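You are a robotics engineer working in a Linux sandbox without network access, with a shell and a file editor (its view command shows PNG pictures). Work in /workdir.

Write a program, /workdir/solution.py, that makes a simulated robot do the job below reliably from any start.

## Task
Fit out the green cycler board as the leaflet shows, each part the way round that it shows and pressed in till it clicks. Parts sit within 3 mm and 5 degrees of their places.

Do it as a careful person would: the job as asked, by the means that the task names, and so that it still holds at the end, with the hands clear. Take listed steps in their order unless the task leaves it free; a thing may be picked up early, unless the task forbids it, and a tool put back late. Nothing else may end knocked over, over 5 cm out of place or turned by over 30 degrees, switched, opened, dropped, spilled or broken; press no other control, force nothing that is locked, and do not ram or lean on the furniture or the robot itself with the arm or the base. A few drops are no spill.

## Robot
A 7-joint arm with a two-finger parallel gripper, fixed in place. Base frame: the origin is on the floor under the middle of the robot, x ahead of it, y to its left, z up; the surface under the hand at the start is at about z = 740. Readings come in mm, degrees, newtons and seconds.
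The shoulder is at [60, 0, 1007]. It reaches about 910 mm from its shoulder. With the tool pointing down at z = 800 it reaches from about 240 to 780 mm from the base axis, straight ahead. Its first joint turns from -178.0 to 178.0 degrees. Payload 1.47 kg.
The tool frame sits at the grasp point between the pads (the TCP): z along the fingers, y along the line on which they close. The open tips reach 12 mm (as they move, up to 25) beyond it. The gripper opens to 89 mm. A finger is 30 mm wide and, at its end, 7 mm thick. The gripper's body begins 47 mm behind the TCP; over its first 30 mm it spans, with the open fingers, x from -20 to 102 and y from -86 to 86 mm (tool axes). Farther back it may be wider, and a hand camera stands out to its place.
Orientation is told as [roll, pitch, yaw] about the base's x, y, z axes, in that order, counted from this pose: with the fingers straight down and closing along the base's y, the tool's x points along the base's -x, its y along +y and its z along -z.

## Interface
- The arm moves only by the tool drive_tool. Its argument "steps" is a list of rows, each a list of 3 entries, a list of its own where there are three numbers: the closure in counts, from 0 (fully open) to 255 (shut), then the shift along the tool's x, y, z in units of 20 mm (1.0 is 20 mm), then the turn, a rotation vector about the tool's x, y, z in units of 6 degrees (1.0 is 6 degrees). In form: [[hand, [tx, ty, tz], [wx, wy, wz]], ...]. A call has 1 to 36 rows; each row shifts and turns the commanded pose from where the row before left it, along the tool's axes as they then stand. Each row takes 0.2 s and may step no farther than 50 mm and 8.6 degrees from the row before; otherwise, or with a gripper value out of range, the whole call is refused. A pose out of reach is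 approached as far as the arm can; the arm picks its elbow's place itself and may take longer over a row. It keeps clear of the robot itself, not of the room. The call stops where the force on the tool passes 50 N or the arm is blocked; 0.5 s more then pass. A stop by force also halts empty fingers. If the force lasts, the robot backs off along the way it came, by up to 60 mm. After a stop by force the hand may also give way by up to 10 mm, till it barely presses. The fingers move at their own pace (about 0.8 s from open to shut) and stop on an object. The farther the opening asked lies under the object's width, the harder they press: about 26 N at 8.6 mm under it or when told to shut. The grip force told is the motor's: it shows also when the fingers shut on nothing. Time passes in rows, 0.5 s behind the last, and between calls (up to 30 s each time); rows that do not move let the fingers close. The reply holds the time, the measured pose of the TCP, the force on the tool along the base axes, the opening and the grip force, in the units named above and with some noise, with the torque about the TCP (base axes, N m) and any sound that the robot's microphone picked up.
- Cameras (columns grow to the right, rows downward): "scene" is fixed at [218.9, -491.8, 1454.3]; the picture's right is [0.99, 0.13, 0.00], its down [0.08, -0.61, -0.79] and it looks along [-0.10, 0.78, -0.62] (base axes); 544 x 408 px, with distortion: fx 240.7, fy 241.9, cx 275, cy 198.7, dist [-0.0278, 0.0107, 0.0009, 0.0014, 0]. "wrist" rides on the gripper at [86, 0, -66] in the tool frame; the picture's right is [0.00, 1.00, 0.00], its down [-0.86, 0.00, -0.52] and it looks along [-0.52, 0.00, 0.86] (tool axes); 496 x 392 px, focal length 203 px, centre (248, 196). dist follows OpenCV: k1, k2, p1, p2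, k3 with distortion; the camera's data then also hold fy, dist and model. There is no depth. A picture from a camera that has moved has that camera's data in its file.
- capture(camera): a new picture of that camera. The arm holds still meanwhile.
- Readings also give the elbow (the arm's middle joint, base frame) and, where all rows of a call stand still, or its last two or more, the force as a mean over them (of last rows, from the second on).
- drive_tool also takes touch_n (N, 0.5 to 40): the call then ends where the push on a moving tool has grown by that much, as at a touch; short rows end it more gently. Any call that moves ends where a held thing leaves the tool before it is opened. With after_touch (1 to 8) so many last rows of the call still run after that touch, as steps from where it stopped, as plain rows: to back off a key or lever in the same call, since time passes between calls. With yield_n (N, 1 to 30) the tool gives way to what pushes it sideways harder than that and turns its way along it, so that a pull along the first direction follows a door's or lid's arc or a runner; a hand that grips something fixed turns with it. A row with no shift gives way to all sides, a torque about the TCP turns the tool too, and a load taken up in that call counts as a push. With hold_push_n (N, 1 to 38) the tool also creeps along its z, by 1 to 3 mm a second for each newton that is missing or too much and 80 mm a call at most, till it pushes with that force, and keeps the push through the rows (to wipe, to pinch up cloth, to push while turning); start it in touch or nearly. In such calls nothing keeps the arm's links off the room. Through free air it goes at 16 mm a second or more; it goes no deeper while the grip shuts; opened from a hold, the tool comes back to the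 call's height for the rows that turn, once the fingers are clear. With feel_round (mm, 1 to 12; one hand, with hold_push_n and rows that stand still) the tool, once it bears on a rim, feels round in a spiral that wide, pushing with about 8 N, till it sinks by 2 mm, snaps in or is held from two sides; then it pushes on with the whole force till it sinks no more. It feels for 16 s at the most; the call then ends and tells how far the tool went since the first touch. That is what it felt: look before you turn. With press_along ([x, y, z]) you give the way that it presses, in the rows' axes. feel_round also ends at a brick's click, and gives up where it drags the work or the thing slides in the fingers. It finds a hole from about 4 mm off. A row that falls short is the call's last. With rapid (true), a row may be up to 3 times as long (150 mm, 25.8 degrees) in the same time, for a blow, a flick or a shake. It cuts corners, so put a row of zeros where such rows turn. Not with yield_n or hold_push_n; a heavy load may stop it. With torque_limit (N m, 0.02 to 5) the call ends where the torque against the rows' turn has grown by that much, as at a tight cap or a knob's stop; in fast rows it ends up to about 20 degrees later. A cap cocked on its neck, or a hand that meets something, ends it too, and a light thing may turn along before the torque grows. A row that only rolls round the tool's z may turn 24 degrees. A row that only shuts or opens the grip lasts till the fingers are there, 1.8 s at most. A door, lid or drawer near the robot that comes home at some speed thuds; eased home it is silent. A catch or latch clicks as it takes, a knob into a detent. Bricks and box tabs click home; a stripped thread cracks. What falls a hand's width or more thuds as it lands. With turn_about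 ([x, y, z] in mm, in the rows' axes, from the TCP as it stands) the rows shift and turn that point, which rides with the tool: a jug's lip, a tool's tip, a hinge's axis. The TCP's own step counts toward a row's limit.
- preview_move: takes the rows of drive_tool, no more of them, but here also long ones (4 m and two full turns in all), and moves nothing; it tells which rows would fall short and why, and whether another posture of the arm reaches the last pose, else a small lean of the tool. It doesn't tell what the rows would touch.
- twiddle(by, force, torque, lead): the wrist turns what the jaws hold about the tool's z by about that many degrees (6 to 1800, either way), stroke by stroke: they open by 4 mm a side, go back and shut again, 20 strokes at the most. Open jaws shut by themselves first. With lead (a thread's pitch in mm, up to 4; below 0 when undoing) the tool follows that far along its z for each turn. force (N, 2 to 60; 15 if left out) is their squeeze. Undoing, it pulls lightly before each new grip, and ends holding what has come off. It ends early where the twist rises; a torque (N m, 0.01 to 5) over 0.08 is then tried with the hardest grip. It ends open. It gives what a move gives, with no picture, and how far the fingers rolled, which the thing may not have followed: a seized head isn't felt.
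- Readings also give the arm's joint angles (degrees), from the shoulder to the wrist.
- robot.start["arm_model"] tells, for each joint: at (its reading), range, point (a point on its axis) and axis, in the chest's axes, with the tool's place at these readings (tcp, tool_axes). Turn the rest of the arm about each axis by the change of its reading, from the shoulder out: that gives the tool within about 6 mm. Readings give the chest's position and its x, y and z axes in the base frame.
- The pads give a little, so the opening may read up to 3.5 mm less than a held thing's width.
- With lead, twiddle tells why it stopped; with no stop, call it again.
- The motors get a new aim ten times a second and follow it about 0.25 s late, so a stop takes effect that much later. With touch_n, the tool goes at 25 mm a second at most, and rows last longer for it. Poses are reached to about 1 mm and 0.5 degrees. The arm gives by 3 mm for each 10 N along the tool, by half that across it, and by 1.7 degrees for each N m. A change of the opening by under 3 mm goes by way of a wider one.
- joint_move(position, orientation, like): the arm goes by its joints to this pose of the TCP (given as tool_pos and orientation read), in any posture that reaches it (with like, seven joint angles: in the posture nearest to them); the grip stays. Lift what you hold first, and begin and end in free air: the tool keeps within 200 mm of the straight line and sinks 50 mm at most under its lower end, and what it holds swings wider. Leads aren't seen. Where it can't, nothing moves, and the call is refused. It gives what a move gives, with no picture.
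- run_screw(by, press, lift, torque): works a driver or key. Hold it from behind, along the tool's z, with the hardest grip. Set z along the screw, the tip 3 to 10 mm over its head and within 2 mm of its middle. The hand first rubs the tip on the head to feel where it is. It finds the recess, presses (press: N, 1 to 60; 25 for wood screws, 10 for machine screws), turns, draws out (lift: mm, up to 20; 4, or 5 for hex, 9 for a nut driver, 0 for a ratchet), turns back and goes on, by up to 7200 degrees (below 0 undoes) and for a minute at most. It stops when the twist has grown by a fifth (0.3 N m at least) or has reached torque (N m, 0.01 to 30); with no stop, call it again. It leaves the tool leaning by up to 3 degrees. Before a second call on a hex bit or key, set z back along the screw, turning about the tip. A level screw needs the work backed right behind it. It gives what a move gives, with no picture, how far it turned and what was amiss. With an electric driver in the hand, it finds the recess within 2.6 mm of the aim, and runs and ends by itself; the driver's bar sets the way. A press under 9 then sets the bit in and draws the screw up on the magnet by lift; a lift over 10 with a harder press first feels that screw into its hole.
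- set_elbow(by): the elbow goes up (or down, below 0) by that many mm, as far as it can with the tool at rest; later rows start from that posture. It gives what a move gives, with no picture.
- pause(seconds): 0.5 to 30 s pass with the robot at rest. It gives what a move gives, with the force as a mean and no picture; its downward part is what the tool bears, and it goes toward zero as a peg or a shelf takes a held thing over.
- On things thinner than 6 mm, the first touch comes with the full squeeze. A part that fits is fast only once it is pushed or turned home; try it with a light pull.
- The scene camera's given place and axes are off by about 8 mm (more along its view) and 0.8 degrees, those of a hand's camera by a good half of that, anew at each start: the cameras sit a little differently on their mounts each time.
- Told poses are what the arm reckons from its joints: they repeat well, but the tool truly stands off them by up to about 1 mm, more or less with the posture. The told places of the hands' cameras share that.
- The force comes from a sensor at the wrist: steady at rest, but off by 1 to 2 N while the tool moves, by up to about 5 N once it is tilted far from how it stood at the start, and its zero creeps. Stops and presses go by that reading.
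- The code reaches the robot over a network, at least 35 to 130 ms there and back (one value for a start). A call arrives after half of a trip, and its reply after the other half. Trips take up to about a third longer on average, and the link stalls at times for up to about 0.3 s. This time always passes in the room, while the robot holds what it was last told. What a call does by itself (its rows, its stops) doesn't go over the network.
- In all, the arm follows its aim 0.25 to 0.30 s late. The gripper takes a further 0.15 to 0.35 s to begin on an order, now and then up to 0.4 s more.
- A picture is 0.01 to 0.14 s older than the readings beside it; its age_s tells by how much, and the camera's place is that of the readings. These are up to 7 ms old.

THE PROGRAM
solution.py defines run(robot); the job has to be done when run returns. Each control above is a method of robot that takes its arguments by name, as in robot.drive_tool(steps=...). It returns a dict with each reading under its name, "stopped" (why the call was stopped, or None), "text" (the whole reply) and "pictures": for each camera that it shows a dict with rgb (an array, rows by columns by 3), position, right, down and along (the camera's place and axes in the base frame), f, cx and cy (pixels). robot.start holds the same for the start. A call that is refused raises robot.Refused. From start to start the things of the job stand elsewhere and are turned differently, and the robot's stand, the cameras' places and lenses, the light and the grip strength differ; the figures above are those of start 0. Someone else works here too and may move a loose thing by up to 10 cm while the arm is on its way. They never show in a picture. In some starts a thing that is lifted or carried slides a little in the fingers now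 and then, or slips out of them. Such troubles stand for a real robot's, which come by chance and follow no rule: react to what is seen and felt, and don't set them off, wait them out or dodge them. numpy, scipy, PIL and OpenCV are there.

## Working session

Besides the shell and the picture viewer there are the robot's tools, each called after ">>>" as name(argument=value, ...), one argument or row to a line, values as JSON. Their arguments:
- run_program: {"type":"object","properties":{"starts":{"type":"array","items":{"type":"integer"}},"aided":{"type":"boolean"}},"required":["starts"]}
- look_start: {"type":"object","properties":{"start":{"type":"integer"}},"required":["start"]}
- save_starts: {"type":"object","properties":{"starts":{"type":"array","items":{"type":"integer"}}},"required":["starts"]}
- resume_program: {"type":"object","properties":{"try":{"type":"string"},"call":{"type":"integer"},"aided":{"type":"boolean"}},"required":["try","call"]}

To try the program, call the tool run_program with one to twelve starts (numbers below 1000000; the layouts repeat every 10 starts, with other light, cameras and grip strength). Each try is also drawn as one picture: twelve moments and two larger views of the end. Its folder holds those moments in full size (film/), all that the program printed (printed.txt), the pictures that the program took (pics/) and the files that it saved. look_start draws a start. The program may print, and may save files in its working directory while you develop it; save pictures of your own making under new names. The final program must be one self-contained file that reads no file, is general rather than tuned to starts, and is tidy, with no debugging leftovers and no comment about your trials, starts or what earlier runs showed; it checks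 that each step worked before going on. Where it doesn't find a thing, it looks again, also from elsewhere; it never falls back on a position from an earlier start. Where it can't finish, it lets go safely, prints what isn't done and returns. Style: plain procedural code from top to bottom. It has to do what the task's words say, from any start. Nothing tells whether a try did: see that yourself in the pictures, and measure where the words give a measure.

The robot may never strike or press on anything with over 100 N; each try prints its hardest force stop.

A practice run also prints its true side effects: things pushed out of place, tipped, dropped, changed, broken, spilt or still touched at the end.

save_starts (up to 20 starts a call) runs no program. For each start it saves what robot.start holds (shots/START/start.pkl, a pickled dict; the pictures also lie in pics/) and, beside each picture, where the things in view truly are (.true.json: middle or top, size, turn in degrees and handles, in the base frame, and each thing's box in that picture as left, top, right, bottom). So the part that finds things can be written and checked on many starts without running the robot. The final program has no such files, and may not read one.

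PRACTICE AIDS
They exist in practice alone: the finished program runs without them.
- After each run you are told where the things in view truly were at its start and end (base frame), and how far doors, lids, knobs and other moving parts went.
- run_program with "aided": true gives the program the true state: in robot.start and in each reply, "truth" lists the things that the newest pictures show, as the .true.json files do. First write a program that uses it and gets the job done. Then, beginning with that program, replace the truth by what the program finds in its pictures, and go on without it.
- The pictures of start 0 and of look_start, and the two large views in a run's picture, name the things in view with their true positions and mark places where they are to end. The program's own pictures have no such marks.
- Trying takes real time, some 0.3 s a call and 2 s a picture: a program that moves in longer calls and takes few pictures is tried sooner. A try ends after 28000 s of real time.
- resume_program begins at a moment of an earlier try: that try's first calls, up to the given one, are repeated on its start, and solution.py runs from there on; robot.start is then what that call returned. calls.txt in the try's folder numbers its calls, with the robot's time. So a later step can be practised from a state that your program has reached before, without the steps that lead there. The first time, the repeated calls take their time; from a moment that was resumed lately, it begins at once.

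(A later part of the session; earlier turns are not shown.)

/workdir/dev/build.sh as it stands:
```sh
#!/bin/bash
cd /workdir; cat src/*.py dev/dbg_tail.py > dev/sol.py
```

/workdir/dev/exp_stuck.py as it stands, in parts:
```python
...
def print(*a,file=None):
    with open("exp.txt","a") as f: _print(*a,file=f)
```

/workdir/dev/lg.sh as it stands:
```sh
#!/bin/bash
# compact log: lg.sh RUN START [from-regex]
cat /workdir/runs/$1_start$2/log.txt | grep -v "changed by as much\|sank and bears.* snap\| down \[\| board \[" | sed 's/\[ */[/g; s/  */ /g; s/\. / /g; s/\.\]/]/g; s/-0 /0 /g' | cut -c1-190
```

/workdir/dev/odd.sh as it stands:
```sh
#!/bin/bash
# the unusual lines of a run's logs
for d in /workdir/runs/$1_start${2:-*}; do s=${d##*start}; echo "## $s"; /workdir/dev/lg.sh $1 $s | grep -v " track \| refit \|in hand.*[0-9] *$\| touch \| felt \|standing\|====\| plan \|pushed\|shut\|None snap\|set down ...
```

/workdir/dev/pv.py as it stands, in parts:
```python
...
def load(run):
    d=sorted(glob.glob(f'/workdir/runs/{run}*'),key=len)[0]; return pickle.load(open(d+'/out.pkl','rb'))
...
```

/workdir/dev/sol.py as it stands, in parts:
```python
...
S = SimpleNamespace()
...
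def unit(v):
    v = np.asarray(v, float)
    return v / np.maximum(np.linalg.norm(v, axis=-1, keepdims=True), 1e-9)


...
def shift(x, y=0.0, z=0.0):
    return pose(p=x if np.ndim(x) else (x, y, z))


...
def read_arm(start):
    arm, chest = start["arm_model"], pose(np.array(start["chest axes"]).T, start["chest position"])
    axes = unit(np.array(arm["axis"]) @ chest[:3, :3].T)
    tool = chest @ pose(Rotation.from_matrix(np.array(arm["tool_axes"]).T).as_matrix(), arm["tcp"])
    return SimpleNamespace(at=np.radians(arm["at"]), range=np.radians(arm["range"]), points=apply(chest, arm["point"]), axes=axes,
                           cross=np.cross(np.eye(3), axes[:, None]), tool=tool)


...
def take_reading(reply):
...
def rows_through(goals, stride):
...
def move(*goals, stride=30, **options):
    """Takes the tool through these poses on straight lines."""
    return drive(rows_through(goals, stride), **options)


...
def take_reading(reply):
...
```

```bash
cd /workdir; dev/odd.sh 057 76 50; dev/lg.sh 057 76 | grep "====" | head -40
```

```text
## 76
 562 #45 > the held thing left the tool None [-1.6 -0.4 -0.7] 0.0
 567 #45 lost blue fuse [-281 6 90] t90 y-139
 713 #56 in hand [0 -0.4 0 ] c-1.48 e0.13 [-0.1 -0.5 4 ] c1.77 e0.56 [-4.4 -0.5 8.7] c1.81 e0.76 2.9 0 slid
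1000 #77 rattle
1205 #92 > stopped in row 8: the held thing left the tool None [-0.3 -1.3 0 ] 0.0
1210 #92 lost heat sink [284 108 85] t1 y6
1380 #111 lost heat sink [-276 28 41] t74 y-146
1622 #151 lost heat sink [-268 32 45] t90 y44
1864 #191 lost heat sink [-268 32 45] t90 y-102
2106 #231 lost heat sink [-268 32 45] t90 y-120
2177 #244 unfold [-51 45 102 135 -49 67 -138]
2347 #271 lost heat sink [-269 32 45] t90 y71
2393 #281 ABORT hits 0 t 2393 pics 282
2393 #281 end; cpu 191 fitted 13
 124 #20 ==== step 0 blue relay
 198 #23 ==== step 1 grey relay
 242 #26 ==== step 2 grey relay
 330 #32 ==== step 3 blue relay
 380 #35 ==== step 4 red fuse
 485 #41 ==== step 5 yellow fuse
 536 #44 ==== step 6 blue fuse
 679 #54 ==== step 7 green fuse
 725 #57 ==== step 8 terminal block
 773 #60 ==== step 9 terminal block
 819 #63 ==== step 10 terminal block
 857 #66 ==== step 11 terminal block
 897 #69 ==== step 12 converter
1092 #82 ==== step 13 heat sink
```

```bash
cd /workdir; dev/lg.sh 057 79 | sed -n '/step 6/,$p' | head -50 | cut -c1-170
```

```text
 518 #44 ==== step 6 blue fuse
 518 #44 plan blue fuse 12.3 seat [-295 -164 5] t91 y60 tilt 61.0 30.0 [39 39] carry 2.0 press 5.4
 529 #45 track [-0.2 -0.1 0 0.2] c0.87 e0.70
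 529 #45 refit blue fuse 5 [-295 -164 5] t91 y60 c0.89 e0.74 lead 0.59
 542 #45 no way [-273 -177 30] t119 y150 [-289 -179 70] t165 y-22
 543 #45 no way [-273 -177 30] t119 y150 [-290 -181 70] t165 y-7
 544 #45 no way [-273 -177 30] t119 y150 [-295 -165 70] t180 y-23
 545 #45 no way [-273 -177 30] t119 y150 [-293 -163 70] t180 y-38
 545 #45 no way [-273 -177 30] t119 y150 [-309 -207 70] t150 y9
 546 #45 no way [-273 -177 30] t119 y150 [-315 -181 77] t165 y-7
 546 #45 refit blue fuse 0 [-286 -169 21] t180 y45 c0.00 e0.00 lead 0.00
 547 #45 no way [-273 -177 30] t119 y150 [-277 -173 70] t180 y157
 548 #45 no way [-273 -177 30] t119 y150 [-278 -175 70] t180 y142
 549 #45 no way [-273 -177 30] t119 y150 [-276 -170 70] t180 y172
 550 #45 no way [-273 -177 30] t119 y150 [-280 -177 70] t180 y127
 551 #45 no way [-273 -177 30] t119 y150 [-252 -184 81] t180 y157
 552 #45 no way [-273 -177 30] t119 y150 [-257 -192 81] t180 y142
 552 #45 refit blue fuse 0 [-286 -169 21] t180 y45 c0.00 e0.00 lead 0.00
 553 #45 no way [-273 -177 30] t119 y150 [-273 -177 70] t165 y-144
 554 #45 no way [-273 -177 30] t119 y150 [-282 -160 70] t180 y-113
 554 #45 no way [-273 -177 30] t119 y150 [-280 -162 70] t180 y-128
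 555 #45 no way [-273 -177 30] t119 y150 [-274 -175 70] t165 y-129
 556 #45 no way [-273 -177 30] t119 y150 [-267 -192 70] t150 y-158
 557 #45 no way [-273 -177 30] t119 y150 [-284 -160 70] t180 y-98
 557 #45 refit blue fuse 0 [-286 -169 21] t180 y45 c0.00 e0.00 lead 0.00
 557 #45 lost blue fuse [-286 -169 21] t180 y45
 558 #45 no way [-273 -177 30] t119 y150 [-279 -157 160] t180 y-159
 559 #45 no way [-273 -177 30] t119 y150 [-278 -159 160] t180 y-174
 560 #45 no way [-273 -177 30] t119 y150 [-280 -155 160] t180 y-144
 561 #45 no way [-273 -177 30] t119 y150 [-319 -173 139] t180 y-159
 562 #45 no way [-273 -177 30] t119 y150 [-278 -161 160] t180 y171
 563 #45 no way [-273 -177 30] t119 y150 [-309 -186 139] t165 y172
 564 #45 no way [-273 -177 30] t119 y150 [-293 -157 160] t180 y-24
 565 #45 no way [-273 -177 30] t119 y150 [-294 -159 160] t180 y-9
 566 #45 no way [-273 -177 30] t119 y150 [-292 -155 160] t180 y-39
 566 #45 no way [-273 -177 30] t119 y150 [-279 -199 155] t165 y21
 567 #45 no way [-273 -177 30] t119 y150 [-294 -161 160] t180 y6
 568 #45 no way [-273 -177 30] t119 y150 [-253 -174 139] t180 y-24
 569 #45 no way [-273 -177 30] t119 y150 [-285 -168 160] t180 y96
 570 #45 no way [-273 -177 30] t119 y150 [-287 -168 160] t180 y81
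 571 #45 no way [-273 -177 30] t119 y150 [-283 -167 160] t180 y111
 572 #45 no way [-273 -177 30] t119 y150 [-277 -157 143] t165 y96
 573 #45 no way [-273 -177 30] t119 y150 [-289 -167 160] t180 y66
 574 #45 no way [-273 -177 30] t119 y150 [-280 -214 172] t180 y96
 575 #45 no way [-273 -177 30] t119 y150 [125 -152 146] t180 y66
 576 #45 no way [-273 -177 30] t119 y150 [128 -153 146] t180 y81
 577 #45 no way [-273 -177 30] t119 y150 [122 -150 146] t180 y51
 578 #45 no way [-273 -177 30] t119 y150 [122 -139 130] t165 y66
 578 #45 no way [-273 -177 30] t119 y150 [131 -153 146] t180 y96
 579 #45 no way [-273 -177 30] t119 y150 [120 -147 146] t180 y36
```

```bash
cd /workdir; dev/lg.sh 057 76 | sed -n '/step 12/,$p' | head -70 | cut -c1-170
```

```text
 897 #69 ==== step 12 converter
 906 #70 refit converter 5 [369 64 11] t32 y-88 c1.06 e0.52 lead 0.06
 915 #71 refit converter 5 [369 64 11] t32 y-88 c1.07 e0.57 lead 0.06
 926 #72 refit converter 5 [369 64 11] t33 y-88 c1.07 e0.60 lead 0.03
 935 #73 refit converter 5 [369 64 11] t33 y-88 c1.09 e0.59 lead 0.03
 935 #73 plan converter 6.4 rest [369 64 11] t33 y-88 tilt 27.0 60.0 [68 68] carry 0.8 press 1.4
 945 #74 track [0.3 -0.2 0.4 0.6] c1.08 e0.74
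 945 #74 refit converter 5 [369 65 11] t33 y-88 c1.09 e0.64 lead 0.05
 971 #74 way 45 226 [-2 0 2 0 0 0 0]
 975 #75 in hand [-0.1 0 0 ] c1.05 e0.62 [-3.7 0.1 3.9] c1.13 e0.43 [-2.4 -0.3 2.4] c1.15 e0.77 0.7 0 
 984 #76 track [-0.2 -0.4 0.5 0.7] c1.11 e0.60
 984 #76 plan converter 1.1 seat [-275 27 21] t1 y119 tilt 1.0 0.0 [46 46] carry 0.6 press 1.1
 992 #77 track [0.1 -0.4 0.7 0.6] c0.80 e0.65
1000 #77 rattle
1037 #78 refit converter 1 [-283 37 34] t175 y-60 c1.00 e0.61 lead 0.02
1046 #79 refit converter 2 [-282 38 24] t1 y119 c0.98 e0.64 lead 0.11
1046 #79 plan converter 1.1 seat [-282 38 24] t1 y119 tilt 1.0 0.0 [46 46] carry 0.6 press 1.1
1052 #80 track [0 -0.1 -0.1 0.6] c0.82 e0.72
1075 #81 in hand [0.1 0.2 0 ] c0.96 e0.84 [-2 -0.3 4 ] c0.93 e0.50 [-6.9 0.1 9.6] c0.88 e0.46 1.5 0 
1083 #81 touch [-0.2 0.2 5 0 0.4 0 ] [0.6 0.7 -0.7] 0
1087 #81 felt [-0.1 0.1 -0.3 -0.1 0.3 0 ] [-0.7 0.5 0.1] 1
1092 #82 standing [0.3 0.1 0.6 0.1] c0.97 e0.86
1092 #82 ==== step 13 heat sink
1098 #83 refit heat sink 5 [283 186 6] t4 y-174 c1.16 e0.44 lead 0.21
1108 #84 refit heat sink 5 [283 186 7] t4 y-175 c1.24 e0.44 lead 0.13
1119 #85 refit heat sink 5 [282 186 7] t2 y6 c1.27 e0.45 lead 0.35
1129 #86 refit heat sink 5 [282 186 6] t1 y6 c1.36 e0.44 lead 0.38
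1129 #86 plan heat sink 5.7 seat [282 186 6] t1 y6 tilt 41.0 40.0 [66 66] carry 1.3 press 2.5
1140 #87 track [0.1 0.1 0 0.2] c1.43 e0.28
1145 #87 way 120 83 [0 0 0 0 0 0 -0]
1148 #88 refit heat sink 2 [283 185 6] t4 y-175 c1.41 e0.40 lead 0.33
1158 #89 refit heat sink 3 [282 185 7] t1 y-174 c1.37 e0.41 lead 0.40
1169 #90 refit heat sink 4 [282 186 7] t1 y-174 c1.34 e0.40 lead 0.38
1179 #91 refit heat sink 5 [282 186 7] t1 y6 c1.35 e0.39 lead 0.38
1179 #91 plan heat sink 6.0 rest [282 186 7] t1 y6 tilt 31.0 30.0 [66 66] carry 1.0 press 4.5
1190 #92 track [-0.1 0.2 0.2 0.4] c0.87 e0.36
1190 #92 refit heat sink 5 [282 185 7] t1 y6 c1.25 e0.40 lead 0.34
1205 #92 > stopped in row 8: the held thing left the tool None [-0.3 -1.3 0 ] 0.0
1205 #92 no way [285 93 110] t149 y-84 [-276 78 71] t150 y90
1210 #92 lost heat sink [284 108 85] t1 y6
1230 #95 no plan heat sink [258 146 16] t179 y-33
1235 #96 refit heat sink 4 [258 146 16] t179 y146 c0.94 e0.72 lead 0.42
1243 #97 refit heat sink 5 [258 146 16] t180 y-33 c0.91 e0.65 lead 0.44
1243 #97 no plan heat sink [258 146 16] t180 y-33
1253 #98 refit heat sink 5 [258 146 16] t180 y-34 c0.91 e0.65 lead 0.15
1261 #99 refit heat sink 5 [258 147 16] t180 y-34 c0.92 e0.62 lead 0.13
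1261 #99 no plan heat sink [258 147 16] t180 y-34
1270 #100 refit heat sink 5 [258 147 16] t180 y-34 c0.91 e0.63 lead 0.11
1279 #101 refit heat sink 5 [258 147 16] t180 y147 c0.91 e0.62 lead 0.13
1279 #101 no plan heat sink [258 147 16] t180 y147
1288 #102 refit heat sink 5 [258 147 16] t180 y-33 c0.91 e0.61 lead 0.12
1296 #103 refit heat sink 5 [258 147 16] t180 y147 c0.91 e0.61 lead 0.46
1296 #103 no plan heat sink [258 147 16] t180 y147
1305 #104 refit heat sink 5 [258 146 16] t180 y-33 c0.91 e0.61 lead 0.19
1314 #105 refit heat sink 5 [258 146 16] t179 y-34 c0.91 e0.63 lead 0.19
1314 #105 plan heat sink 13.6 rest [258 146 16] t179 y-34 tilt 50.0 40.0 [64 44] carry 1.0 press 2.0
1323 #106 track [-0.5 0 0.3 0.2] c0.98 e0.76
1323 #106 refit heat sink 5 [258 146 16] t179 y147 c0.91 e0.63 lead 0.16
1347 #107 in hand [0 0.1 0 ] c0.86 e0.46 [-3.2 0.4 3.8] c0.95 e0.54 [-3.9 0.6 5.4] c0.94 e0.53 0.8 0 
1356 #108 track [-0.5 -0.4 0 1.2] c0.66 e0.74
1356 #108 plan heat sink 4.0 seat [-269 31 45] t89 y33 tilt 59.0 30.0 [44 44] carry 0.9 press 1.8
1362 #109 track [0 0 0 1.2] c-0.09 e0.57
1373 #110 refit heat sink 2 [-276 28 41] t74 y-146 c0.59 e0.71 lead 0.03
1380 #111 lost heat sink [-276 28 41] t74 y-146
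1610 #149 refit heat sink 5 [-268 32 45] t91 y9 c0.04 e0.55 lead 0.01
1618 #150 refit heat sink 5 [-268 32 45] t90 y44 c0.03 e0.60 lead 0.13
1622 #151 lost heat sink [-268 32 45] t90 y44
1852 #189 refit heat sink 5 [-282 24 44] t89 y29 c0.10 e0.52 lead 0.01
1859 #190 refit heat sink 5 [-268 32 45] t90 y-102 c0.05 e0.63 lead 0.13
1864 #191 lost heat sink [-268 32 45] t90 y-102
```

```bash
cd /workdir; sed -n '/step 6/,$p' runs/057_start79/log.txt | head -12 | cut -c1-250; awk '$2>515 && $2<548' runs/057_start79/calls.txt | head -50; python dev/pv.py 057_start79 2 1.3 44 45
```

```text
 518 #44 ==== step 6 blue fuse
 518 #44 plan blue fuse 12.3 seat [-295. -164.    5.] t91 y60 tilt 61.0 30.0 [39. 39.] carry 2.0 press 5.4
 529 #45 track [-0.2 -0.1  0.   0.2] c0.87 e0.70
 529 #45 refit blue fuse 5 [-295. -164.    5.] t91 y60 c0.89 e0.74 lead 0.59
 538 #45 down [ 3.3 -0.1 -1.3 -0.   0.2 -0.3] [ 0.5  0.9 -0.7]
 542 #45 no way [-273. -177.   30.] t119 y150 [-289. -179.   70.] t165 y-22
 543 #45 no way [-273. -177.   30.] t119 y150 [-290. -181.   70.] t165 y-7
 544 #45 no way [-273. -177.   30.] t119 y150 [-295. -165.   70.] t180 y-23
 545 #45 no way [-273. -177.   30.] t119 y150 [-293. -163.   70.] t180 y-38
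 545 #45 no way [-273. -177.   30.] t119 y150 [-309. -207.   70.] t150 y9
 546 #45 no way [-273. -177.   30.] t119 y150 [-315. -181.   77.] t165 y-7
 546 #45 refit blue fuse 0 [-286. -169.   21.] t180 y45 c0.00 e0.00 lead 0.00
312 516.7 s drive_tool
313 517.6 s drive_tool
314 517.7 s capture
315 521.4 s drive_tool
316 523.7 s joint_move
317 526.0 s joint_move
318 527.8 s drive_tool
319 528.6 s drive_tool
320 528.7 s capture
321 530.7 s drive_tool
322 531.8 s drive_tool
323 532.8 s drive_tool
324 533.9 s drive_tool
325 535.0 s drive_tool
326 536.2 s drive_tool
327 537.5 s drive_tool
328 538.3 s drive_tool
329 539.4 s drive_tool
330 540.7 s drive_tool
331 542.5 s drive_tool
332 543.4 s drive_tool
333 544.3 s drive_tool
334 545.2 s drive_tool
335 546.1 s drive_tool
336 547.1 s drive_tool
```

View /workdir/runs/057_start79/film.png

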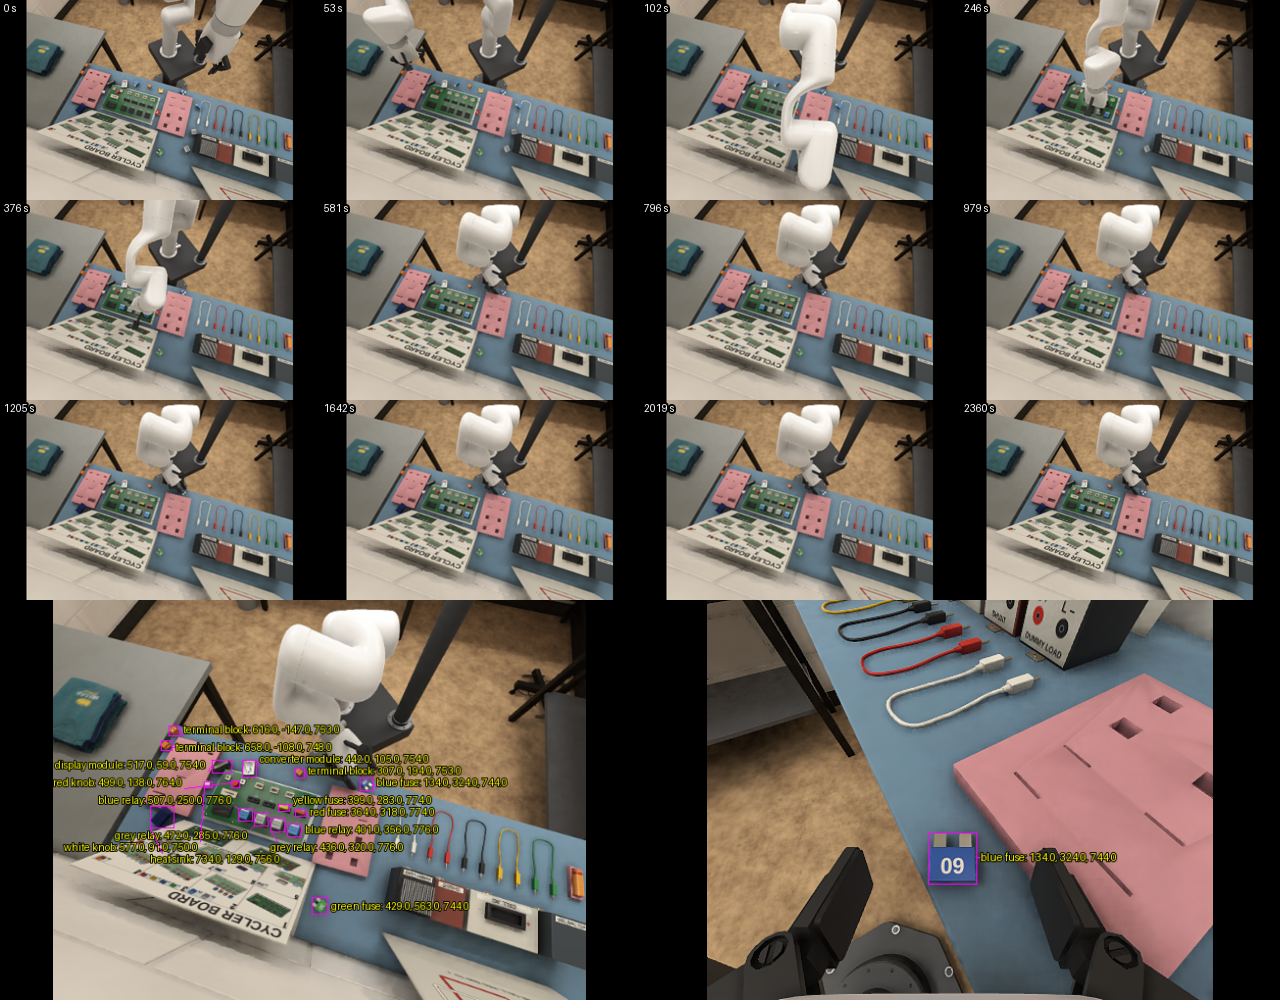

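```bash
cd /workdir; dev/build.sh; cat dev/sol.py > solution.py; cat >> solution.py <<'EOF'
def run(robot):
    vars(S).update(robot=robot, arm=read_arm(pickle.load(open('/workdir/shots/9/start.pkl','rb'))) if 'arm_model' not in robot.start else read_arm(robot.start), bias=np.zeros(3), pictures=0, closure=150, latched=0, jolts=0)
    r=robot.pause(seconds=0.5); take_reading(r); print(r['text'])
    print(np.degrees(S.arm.range).round())
    for name,d in (('up',(0,0,40)),('out',np.r_[unit(S.tool[:2,3])*40,0]),('in',np.r_[-unit(S.tool[:2,3])*40,0]),('back',-40*S.tool[:3,2]),('down',(0,0,-10))):
        print(name, robot.preview_move(steps=rows_through([shift(d)@S.tool],10))['text'][:600])
    r=move(shift(0,0,40)@S.tool); print({k:v for k,v in r.items() if k not in('pictures',)})
EOF
```

```text
(no output)
```

>>> resume_program(
  try="057_start79",
  call=331,
  aided=true,
)

```text
start 79: the program ran to its end; ended at 546 s after 7 calls; force stops 0; side effects: none; picture: runs/058_start79/film.png
truly, at the start (base frame, mm): blue relay middle [375.0, 136.0, 753.0], turned 117.0 degrees; red fuse middle [336.0, 367.0, 745.0], turned 44.0 degrees; terminal block middle [616.0, -147.0, 753.0], turned 27.0 degrees; grey relay middle [294.0, 614.0, 758.0], turned 84.0 degrees; yellow fuse middle [254.0, 248.0, 744.0], turned 147.0 degrees; terminal block middle [307.0, 194.0, 753.0], turned -69.0 degrees; grey relay middle [214.0, 558.0, 758.0], turned -24.0 degrees; blue fuse middle [134.0, 323.0, 744.0], turned 15.0 degrees; terminal block middle [658.0, -108.0, 748.0], turned 27.0 degrees; blue relay middle [100.0, 446.0, 755.0], turned 132.0 degrees; green fuse middle [429.0, 563.0, 744.0], turned -156.0 degrees; converter module middle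 [442.0, 105.0, 754.0], turned -115.0 degrees; display module middle [517.0, 59.0, 754.0], turned -175.0 degrees; red knob middle [499.0, 138.0, 764.0], turned 42.0 degrees; white knob middle [577.0, 91.0, 750.0], turned 56.0 degrees; heat sink middle [734.0, 129.0, 756.0], turned -159.0 degrees
truly, at the end (base frame, mm): blue relay middle [507.0, 250.0, 776.0], turned -45.0 degrees; red fuse middle [364.0, 318.0, 774.0], turned 135.0 degrees; terminal block middle [616.0, -147.0, 753.0], turned 27.0 degrees; grey relay middle [472.0, 285.0, 776.0], turned -45.0 degrees; yellow fuse middle [399.0, 283.0, 774.0], turned 135.0 degrees; terminal block middle [307.0, 194.0, 753.0], turned -69.0 degrees; grey relay middle [436.0, 320.0, 776.0], turned -45.0 degrees; blue fuse middle [134.0, 323.0, 744.0], turned 15.0 degrees; terminal block middle [658.0, -108.0, 748.0], turned 27.0 degrees; blue relay middle [401.0, 356.0, 776.0], turned -46.0 degrees; green fuse middle [429.0, 563.0, 744.0], turned -156.0 degrees; converter module middle [442.0, 105.0, 754.0], turned -115.0 degrees; display module middle [517.0, 59.0, 754.0], turned -175.0 degrees; red knob middle [499.0, 138.0, 764.0], turned 42.0 degrees; white knob middle [577.0, 91.0, 750.0], turned 56.0 degrees; heat sink middle [734.0, 129.0, 756.0], turned -159.0 degrees
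ould meet the robot's body; short by 20.0 mm and 0.0 degrees)", "joints allow a turn about the tool's z of": [0.0, -120.0], 'chest position': [0.0, -0.1, 1006.9], 'chest axes': [[1.0, 0.0, 0.0], [0.0, 1.0, 0.0], [0.0, 0.0, 1.0]], 'truth': [{'name': 'blue relay', 'centre': [507.0, 250.0, 776.0], 'size': [27.0, 27.0, 36.0], 'yaw': -45.0, 'tilt': 1, 'foot_top_z': [758.0, 794.0]}, {'name': 'red fuse', 'centre': [364.0, 318.0, 774.0], 'size': [29.0, 9.0, 32.0], 'yaw': 135.0, 'tilt': 0, 'foot_top_z': [758.0, 790.0]}, {'name': 'terminal block', 'centre': [616.0, -147.0, 753.0], 'size': [22.0, 17.0, 26.0], 'yaw': 27.0, 'tilt': 0, 'foot_top_z': [740.0, 766.0]}, {'name': 'grey relay', 'centre': [472.0, 285.0, 776.0], 'size': [27.0, 27.0, 36.0], 'yaw': -45.0, 'tilt': 1, 'foot_top_z': [758.0, 794.0]}, {'name': 'yellow fuse', 'centre': [399.0, 283.0, 774.0], 'size': [29.0, 9.0, 32.0], 'yaw': 135.0, 'tilt': 0, 'foot_top_z': [758.0, 790.0]}, {'name': 'terminal block', 'centre': [307.0, 194.0, 753.0], 'size': [22.0, 17.0, 26.0], 'yaw': -69.0, 'tilt': 0, 'foot_top_z': [740.0, 766.0]}, {'name': 'grey relay', 'centre': [436.0, 320.0, 776.0], 'size': [27.0, 27.0, 36.0], 'yaw': -45.0, 'tilt': 2, 'foot_top_z': [758.0, 794.0]}, {'name': 'blue fuse', 'centre': [134.0, 323.0, 744.0], 'size': [29.0, 9.0, 32.0], 'yaw': 15.0, 'tilt': 90, 'foot_top_z': [740.0, 749.0]}, {'name': 'terminal block', 'centre': [658.0, -108.0, 748.0], 'size': [22.0, 17.0, 26.0], 'yaw': 27.0, 'tilt': 90, 'foot_top_z': [740.0, 757.0]}, {'name': 'blue relay', 'centre': [401.0, 356.0, 776.0], 'size': [27.0, 27.0, 36.0], 'yaw': -46.0, 'tilt': 0, 'foot_top_z': [758.0, 794.0]}, {'name': 'green fuse', 'centre': [429.0, 563.0, 744.0], 'size': [29.0, 9.0, 32.0], 'yaw': -156.0, 'tilt': 90, 'foot_top_z': [740.0, 749.0]}, {'name': 'converter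 module', 'centre': [442.0, 105.0, 754.0], 'size': [58.0, 36.0, 20.0], 'yaw': -115.0, 'tilt': 11, 'foot_top_z': [738.0, 770.0]}, {'name': 'display module', 'centre': [517.0, 59.0, 754.0], 'size': [56.0, 26.0, 21.0], 'yaw': -175.0, 'tilt': 39, 'foot_top_z': [735.0, 773.0]}, {'name': 'red knob', 'centre': [499.0, 138.0, 764.0], 'size': [20.0, 20.0, 17.0], 'yaw': 42.0, 'tilt': 0, 'foot_top_z': [756.0, 773.0]}, {'name': 'white knob', 'centre': [577.0, 91.0, 750.0], 'size': [20.0, 20.0, 17.0], 'yaw': 56.0, 'tilt': 90, 'foot_top_z': [737.0, 762.0]}, {'name': 'heat sink', 'centre': [734.0, 129.0, 756.0], 'size': [56.0, 34.0, 23.0], 'yaw': -159.0, 'tilt': 14, 'foot_top_z': [737.0, 775.0]}]}
```

```bash
cd /workdir; cut -c1-900 runs/058_start79/printed.txt | head -60
```

```text
t: 543.6
tool_pos: [139.9, 303.1, 770.0]
orientation: [-0.2, 61.2, -75.2]
ft_force: [-0.9, 0.1, -0.8]
mean force: [-1.08, 0.08, -0.82]
ft_torque: [-0.02, 0.02, 0.06]
opening: 88.8
finger_force: 0.1
joint angles: [59.9, 55.3, -19.4, 164.4, -56.9, -95.2, -23.4]
elbow: [209.9, 224.0, 1132.9]
chest position: [0.0, -0.1, 1006.9]
chest axes: [[1.0, 0.0, 0.0], [0.0, 1.0, 0.0], [0.0, 0.0, 1.0]]
[[-175.  175.]
 [-116.  118.]
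 [-175.  175.]
 [  -3.  181.]
 [-175.  175.]
 [ -95.  178.]
 [-175.  175.]]
up would fall short: row 1, 2, 3, 4 (row 1: the arm would meet the robot's body; short by 10.0 mm and 0.0 degrees; another posture of the arm reaches the last pose)
out every row is in reach
in would fall short: row 1, 2, 3, 4, 5 (row 1: the arm would meet the robot's body; short by 8.0 mm and 0.0 degrees; no clear posture reaches the last pose from here; it does with the tool turned by [-2.0, 7.0, 13.0] degrees about the base axes)
back would fall short: row 1, 2, 3, 4 (row 1: the arm would meet the robot's body; short by 10.0 mm and 0.0 degrees; another posture of the arm reaches the last pose)
down would fall short: row 2 (row 2: the arm would meet the robot's body; short by 3.0 mm and 0.0 degrees; another posture of the arm reaches the last pose)
{'stopped': None, 'text': "t: 545.5\ntool_pos: [140.3, 303.1, 770.1]\norientation: [0.0, 61.2, -75.1]\nft_force: [0.7, 0.8, -0.6]\nft_torque: [0.01, 0.01, 0.11]\nopening: 36.4\nfinger_force: 0.1\njoint angles: [59.8, 55.2, -19.3, 164.5, -56.8, -95.2, -23.4]\nelbow: [209.9, 224.0, 1132.9]\nout of reach, approached as far as the arm can: row 1 (row 1: the arm would meet the robot's body; short by 20.0 mm and 0.0 degrees)\njoints allow a turn about the tool's z of: [0.0, -120.0]\nchest position: [0.0, -0.1, 1006.9]\nchest axes: [[1.0, 0.0, 0.0], [0.0, 1.0, 0.0], [0.0, 0.0, 1.0]]", 't': 545.5, 'tool_pos': [140.3, 303.1, 770.1], 'orientation': [0.0, 61.2, -75.1], 'ft_force': [0.7, 0.8, -0.6], 'ft_torque': [0.01, 0.01, 0.11], 'opening': 36.4, 'finger_force': 0.1, 'joint angles': [59.8, 55.2, -19.3, 164.5, -56.8, -95.2, -23.4], 'elbow': [209.9, 224.0, 1132.9], 'out of reach, approached as far a
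```

```bash
cd /workdir; cat dev/pv.py; python dev/pv.py 057_start76 3 1.0 92 96 105 108 109 110 111 149 150
```

```text
# usage: pv.py RUNDIR ncols scale n1 n2 ... ; n or n:z (zoom on fitted part)
import sys,glob; sys.path.insert(0,'/workdir/dev')
from off import *
def load(run):
    d=sorted(glob.glob(f'/workdir/runs/{run}*'),key=len)[0]; return pickle.load(open(d+'/out.pkl','rb'))
def vw(o,n):
    c=o['views'][n]; v=SimpleNamespace(**c); v.lens=None; v.cam=v.told@o['mount']; v.depth=hand_depths(v); return v
def kind(n): return [k for k in KINDS if k.name==n][0]
if __name__=='__main__':
    o=load(sys.argv[1]); nc=int(sys.argv[2]); sc=float(sys.argv[3]); ims=[]
    W,H=int(496*sc),int(392*sc)
    for a in sys.argv[4:]:
        p=a.split(':'); n=int(p[0]); v=vw(o,n)
        if len(p)==1: im=cv2.resize(gam(v.rgb),(W,H),interpolation=cv2.INTER_AREA if sc<1 else cv2.INTER_CUBIC)
        else:
            fs=[f for f in o['fits'] if f[0]==n]
            if len(p)>3: P=apply(o['board'],[float(x) for x in p[2].split(',')]); half=float(p[3]); items=[]
            else:
                sh=kind(fs[-1][1]); P=apply(fs[-1][2],sh.body.mid); half=float(p[2]) if len(p)>2 else sh.body.half.max()+16; items=[(sh,fs[-1][2])]
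            z=zoomv(v,P,half,H,items if p[1]=='z' else ()); im=np.zeros((H,W,3),'u1'); im[:,:H]=z
        cv2.putText(im,a.split(':')[0],(3,14),0,.5,(255,255,0),1); ims.append(im)
    if all(':' in a for a in sys.argv[4:]): ims=[i[:,:H] for i in ims]
    save('a',grid(ims,nc))
```

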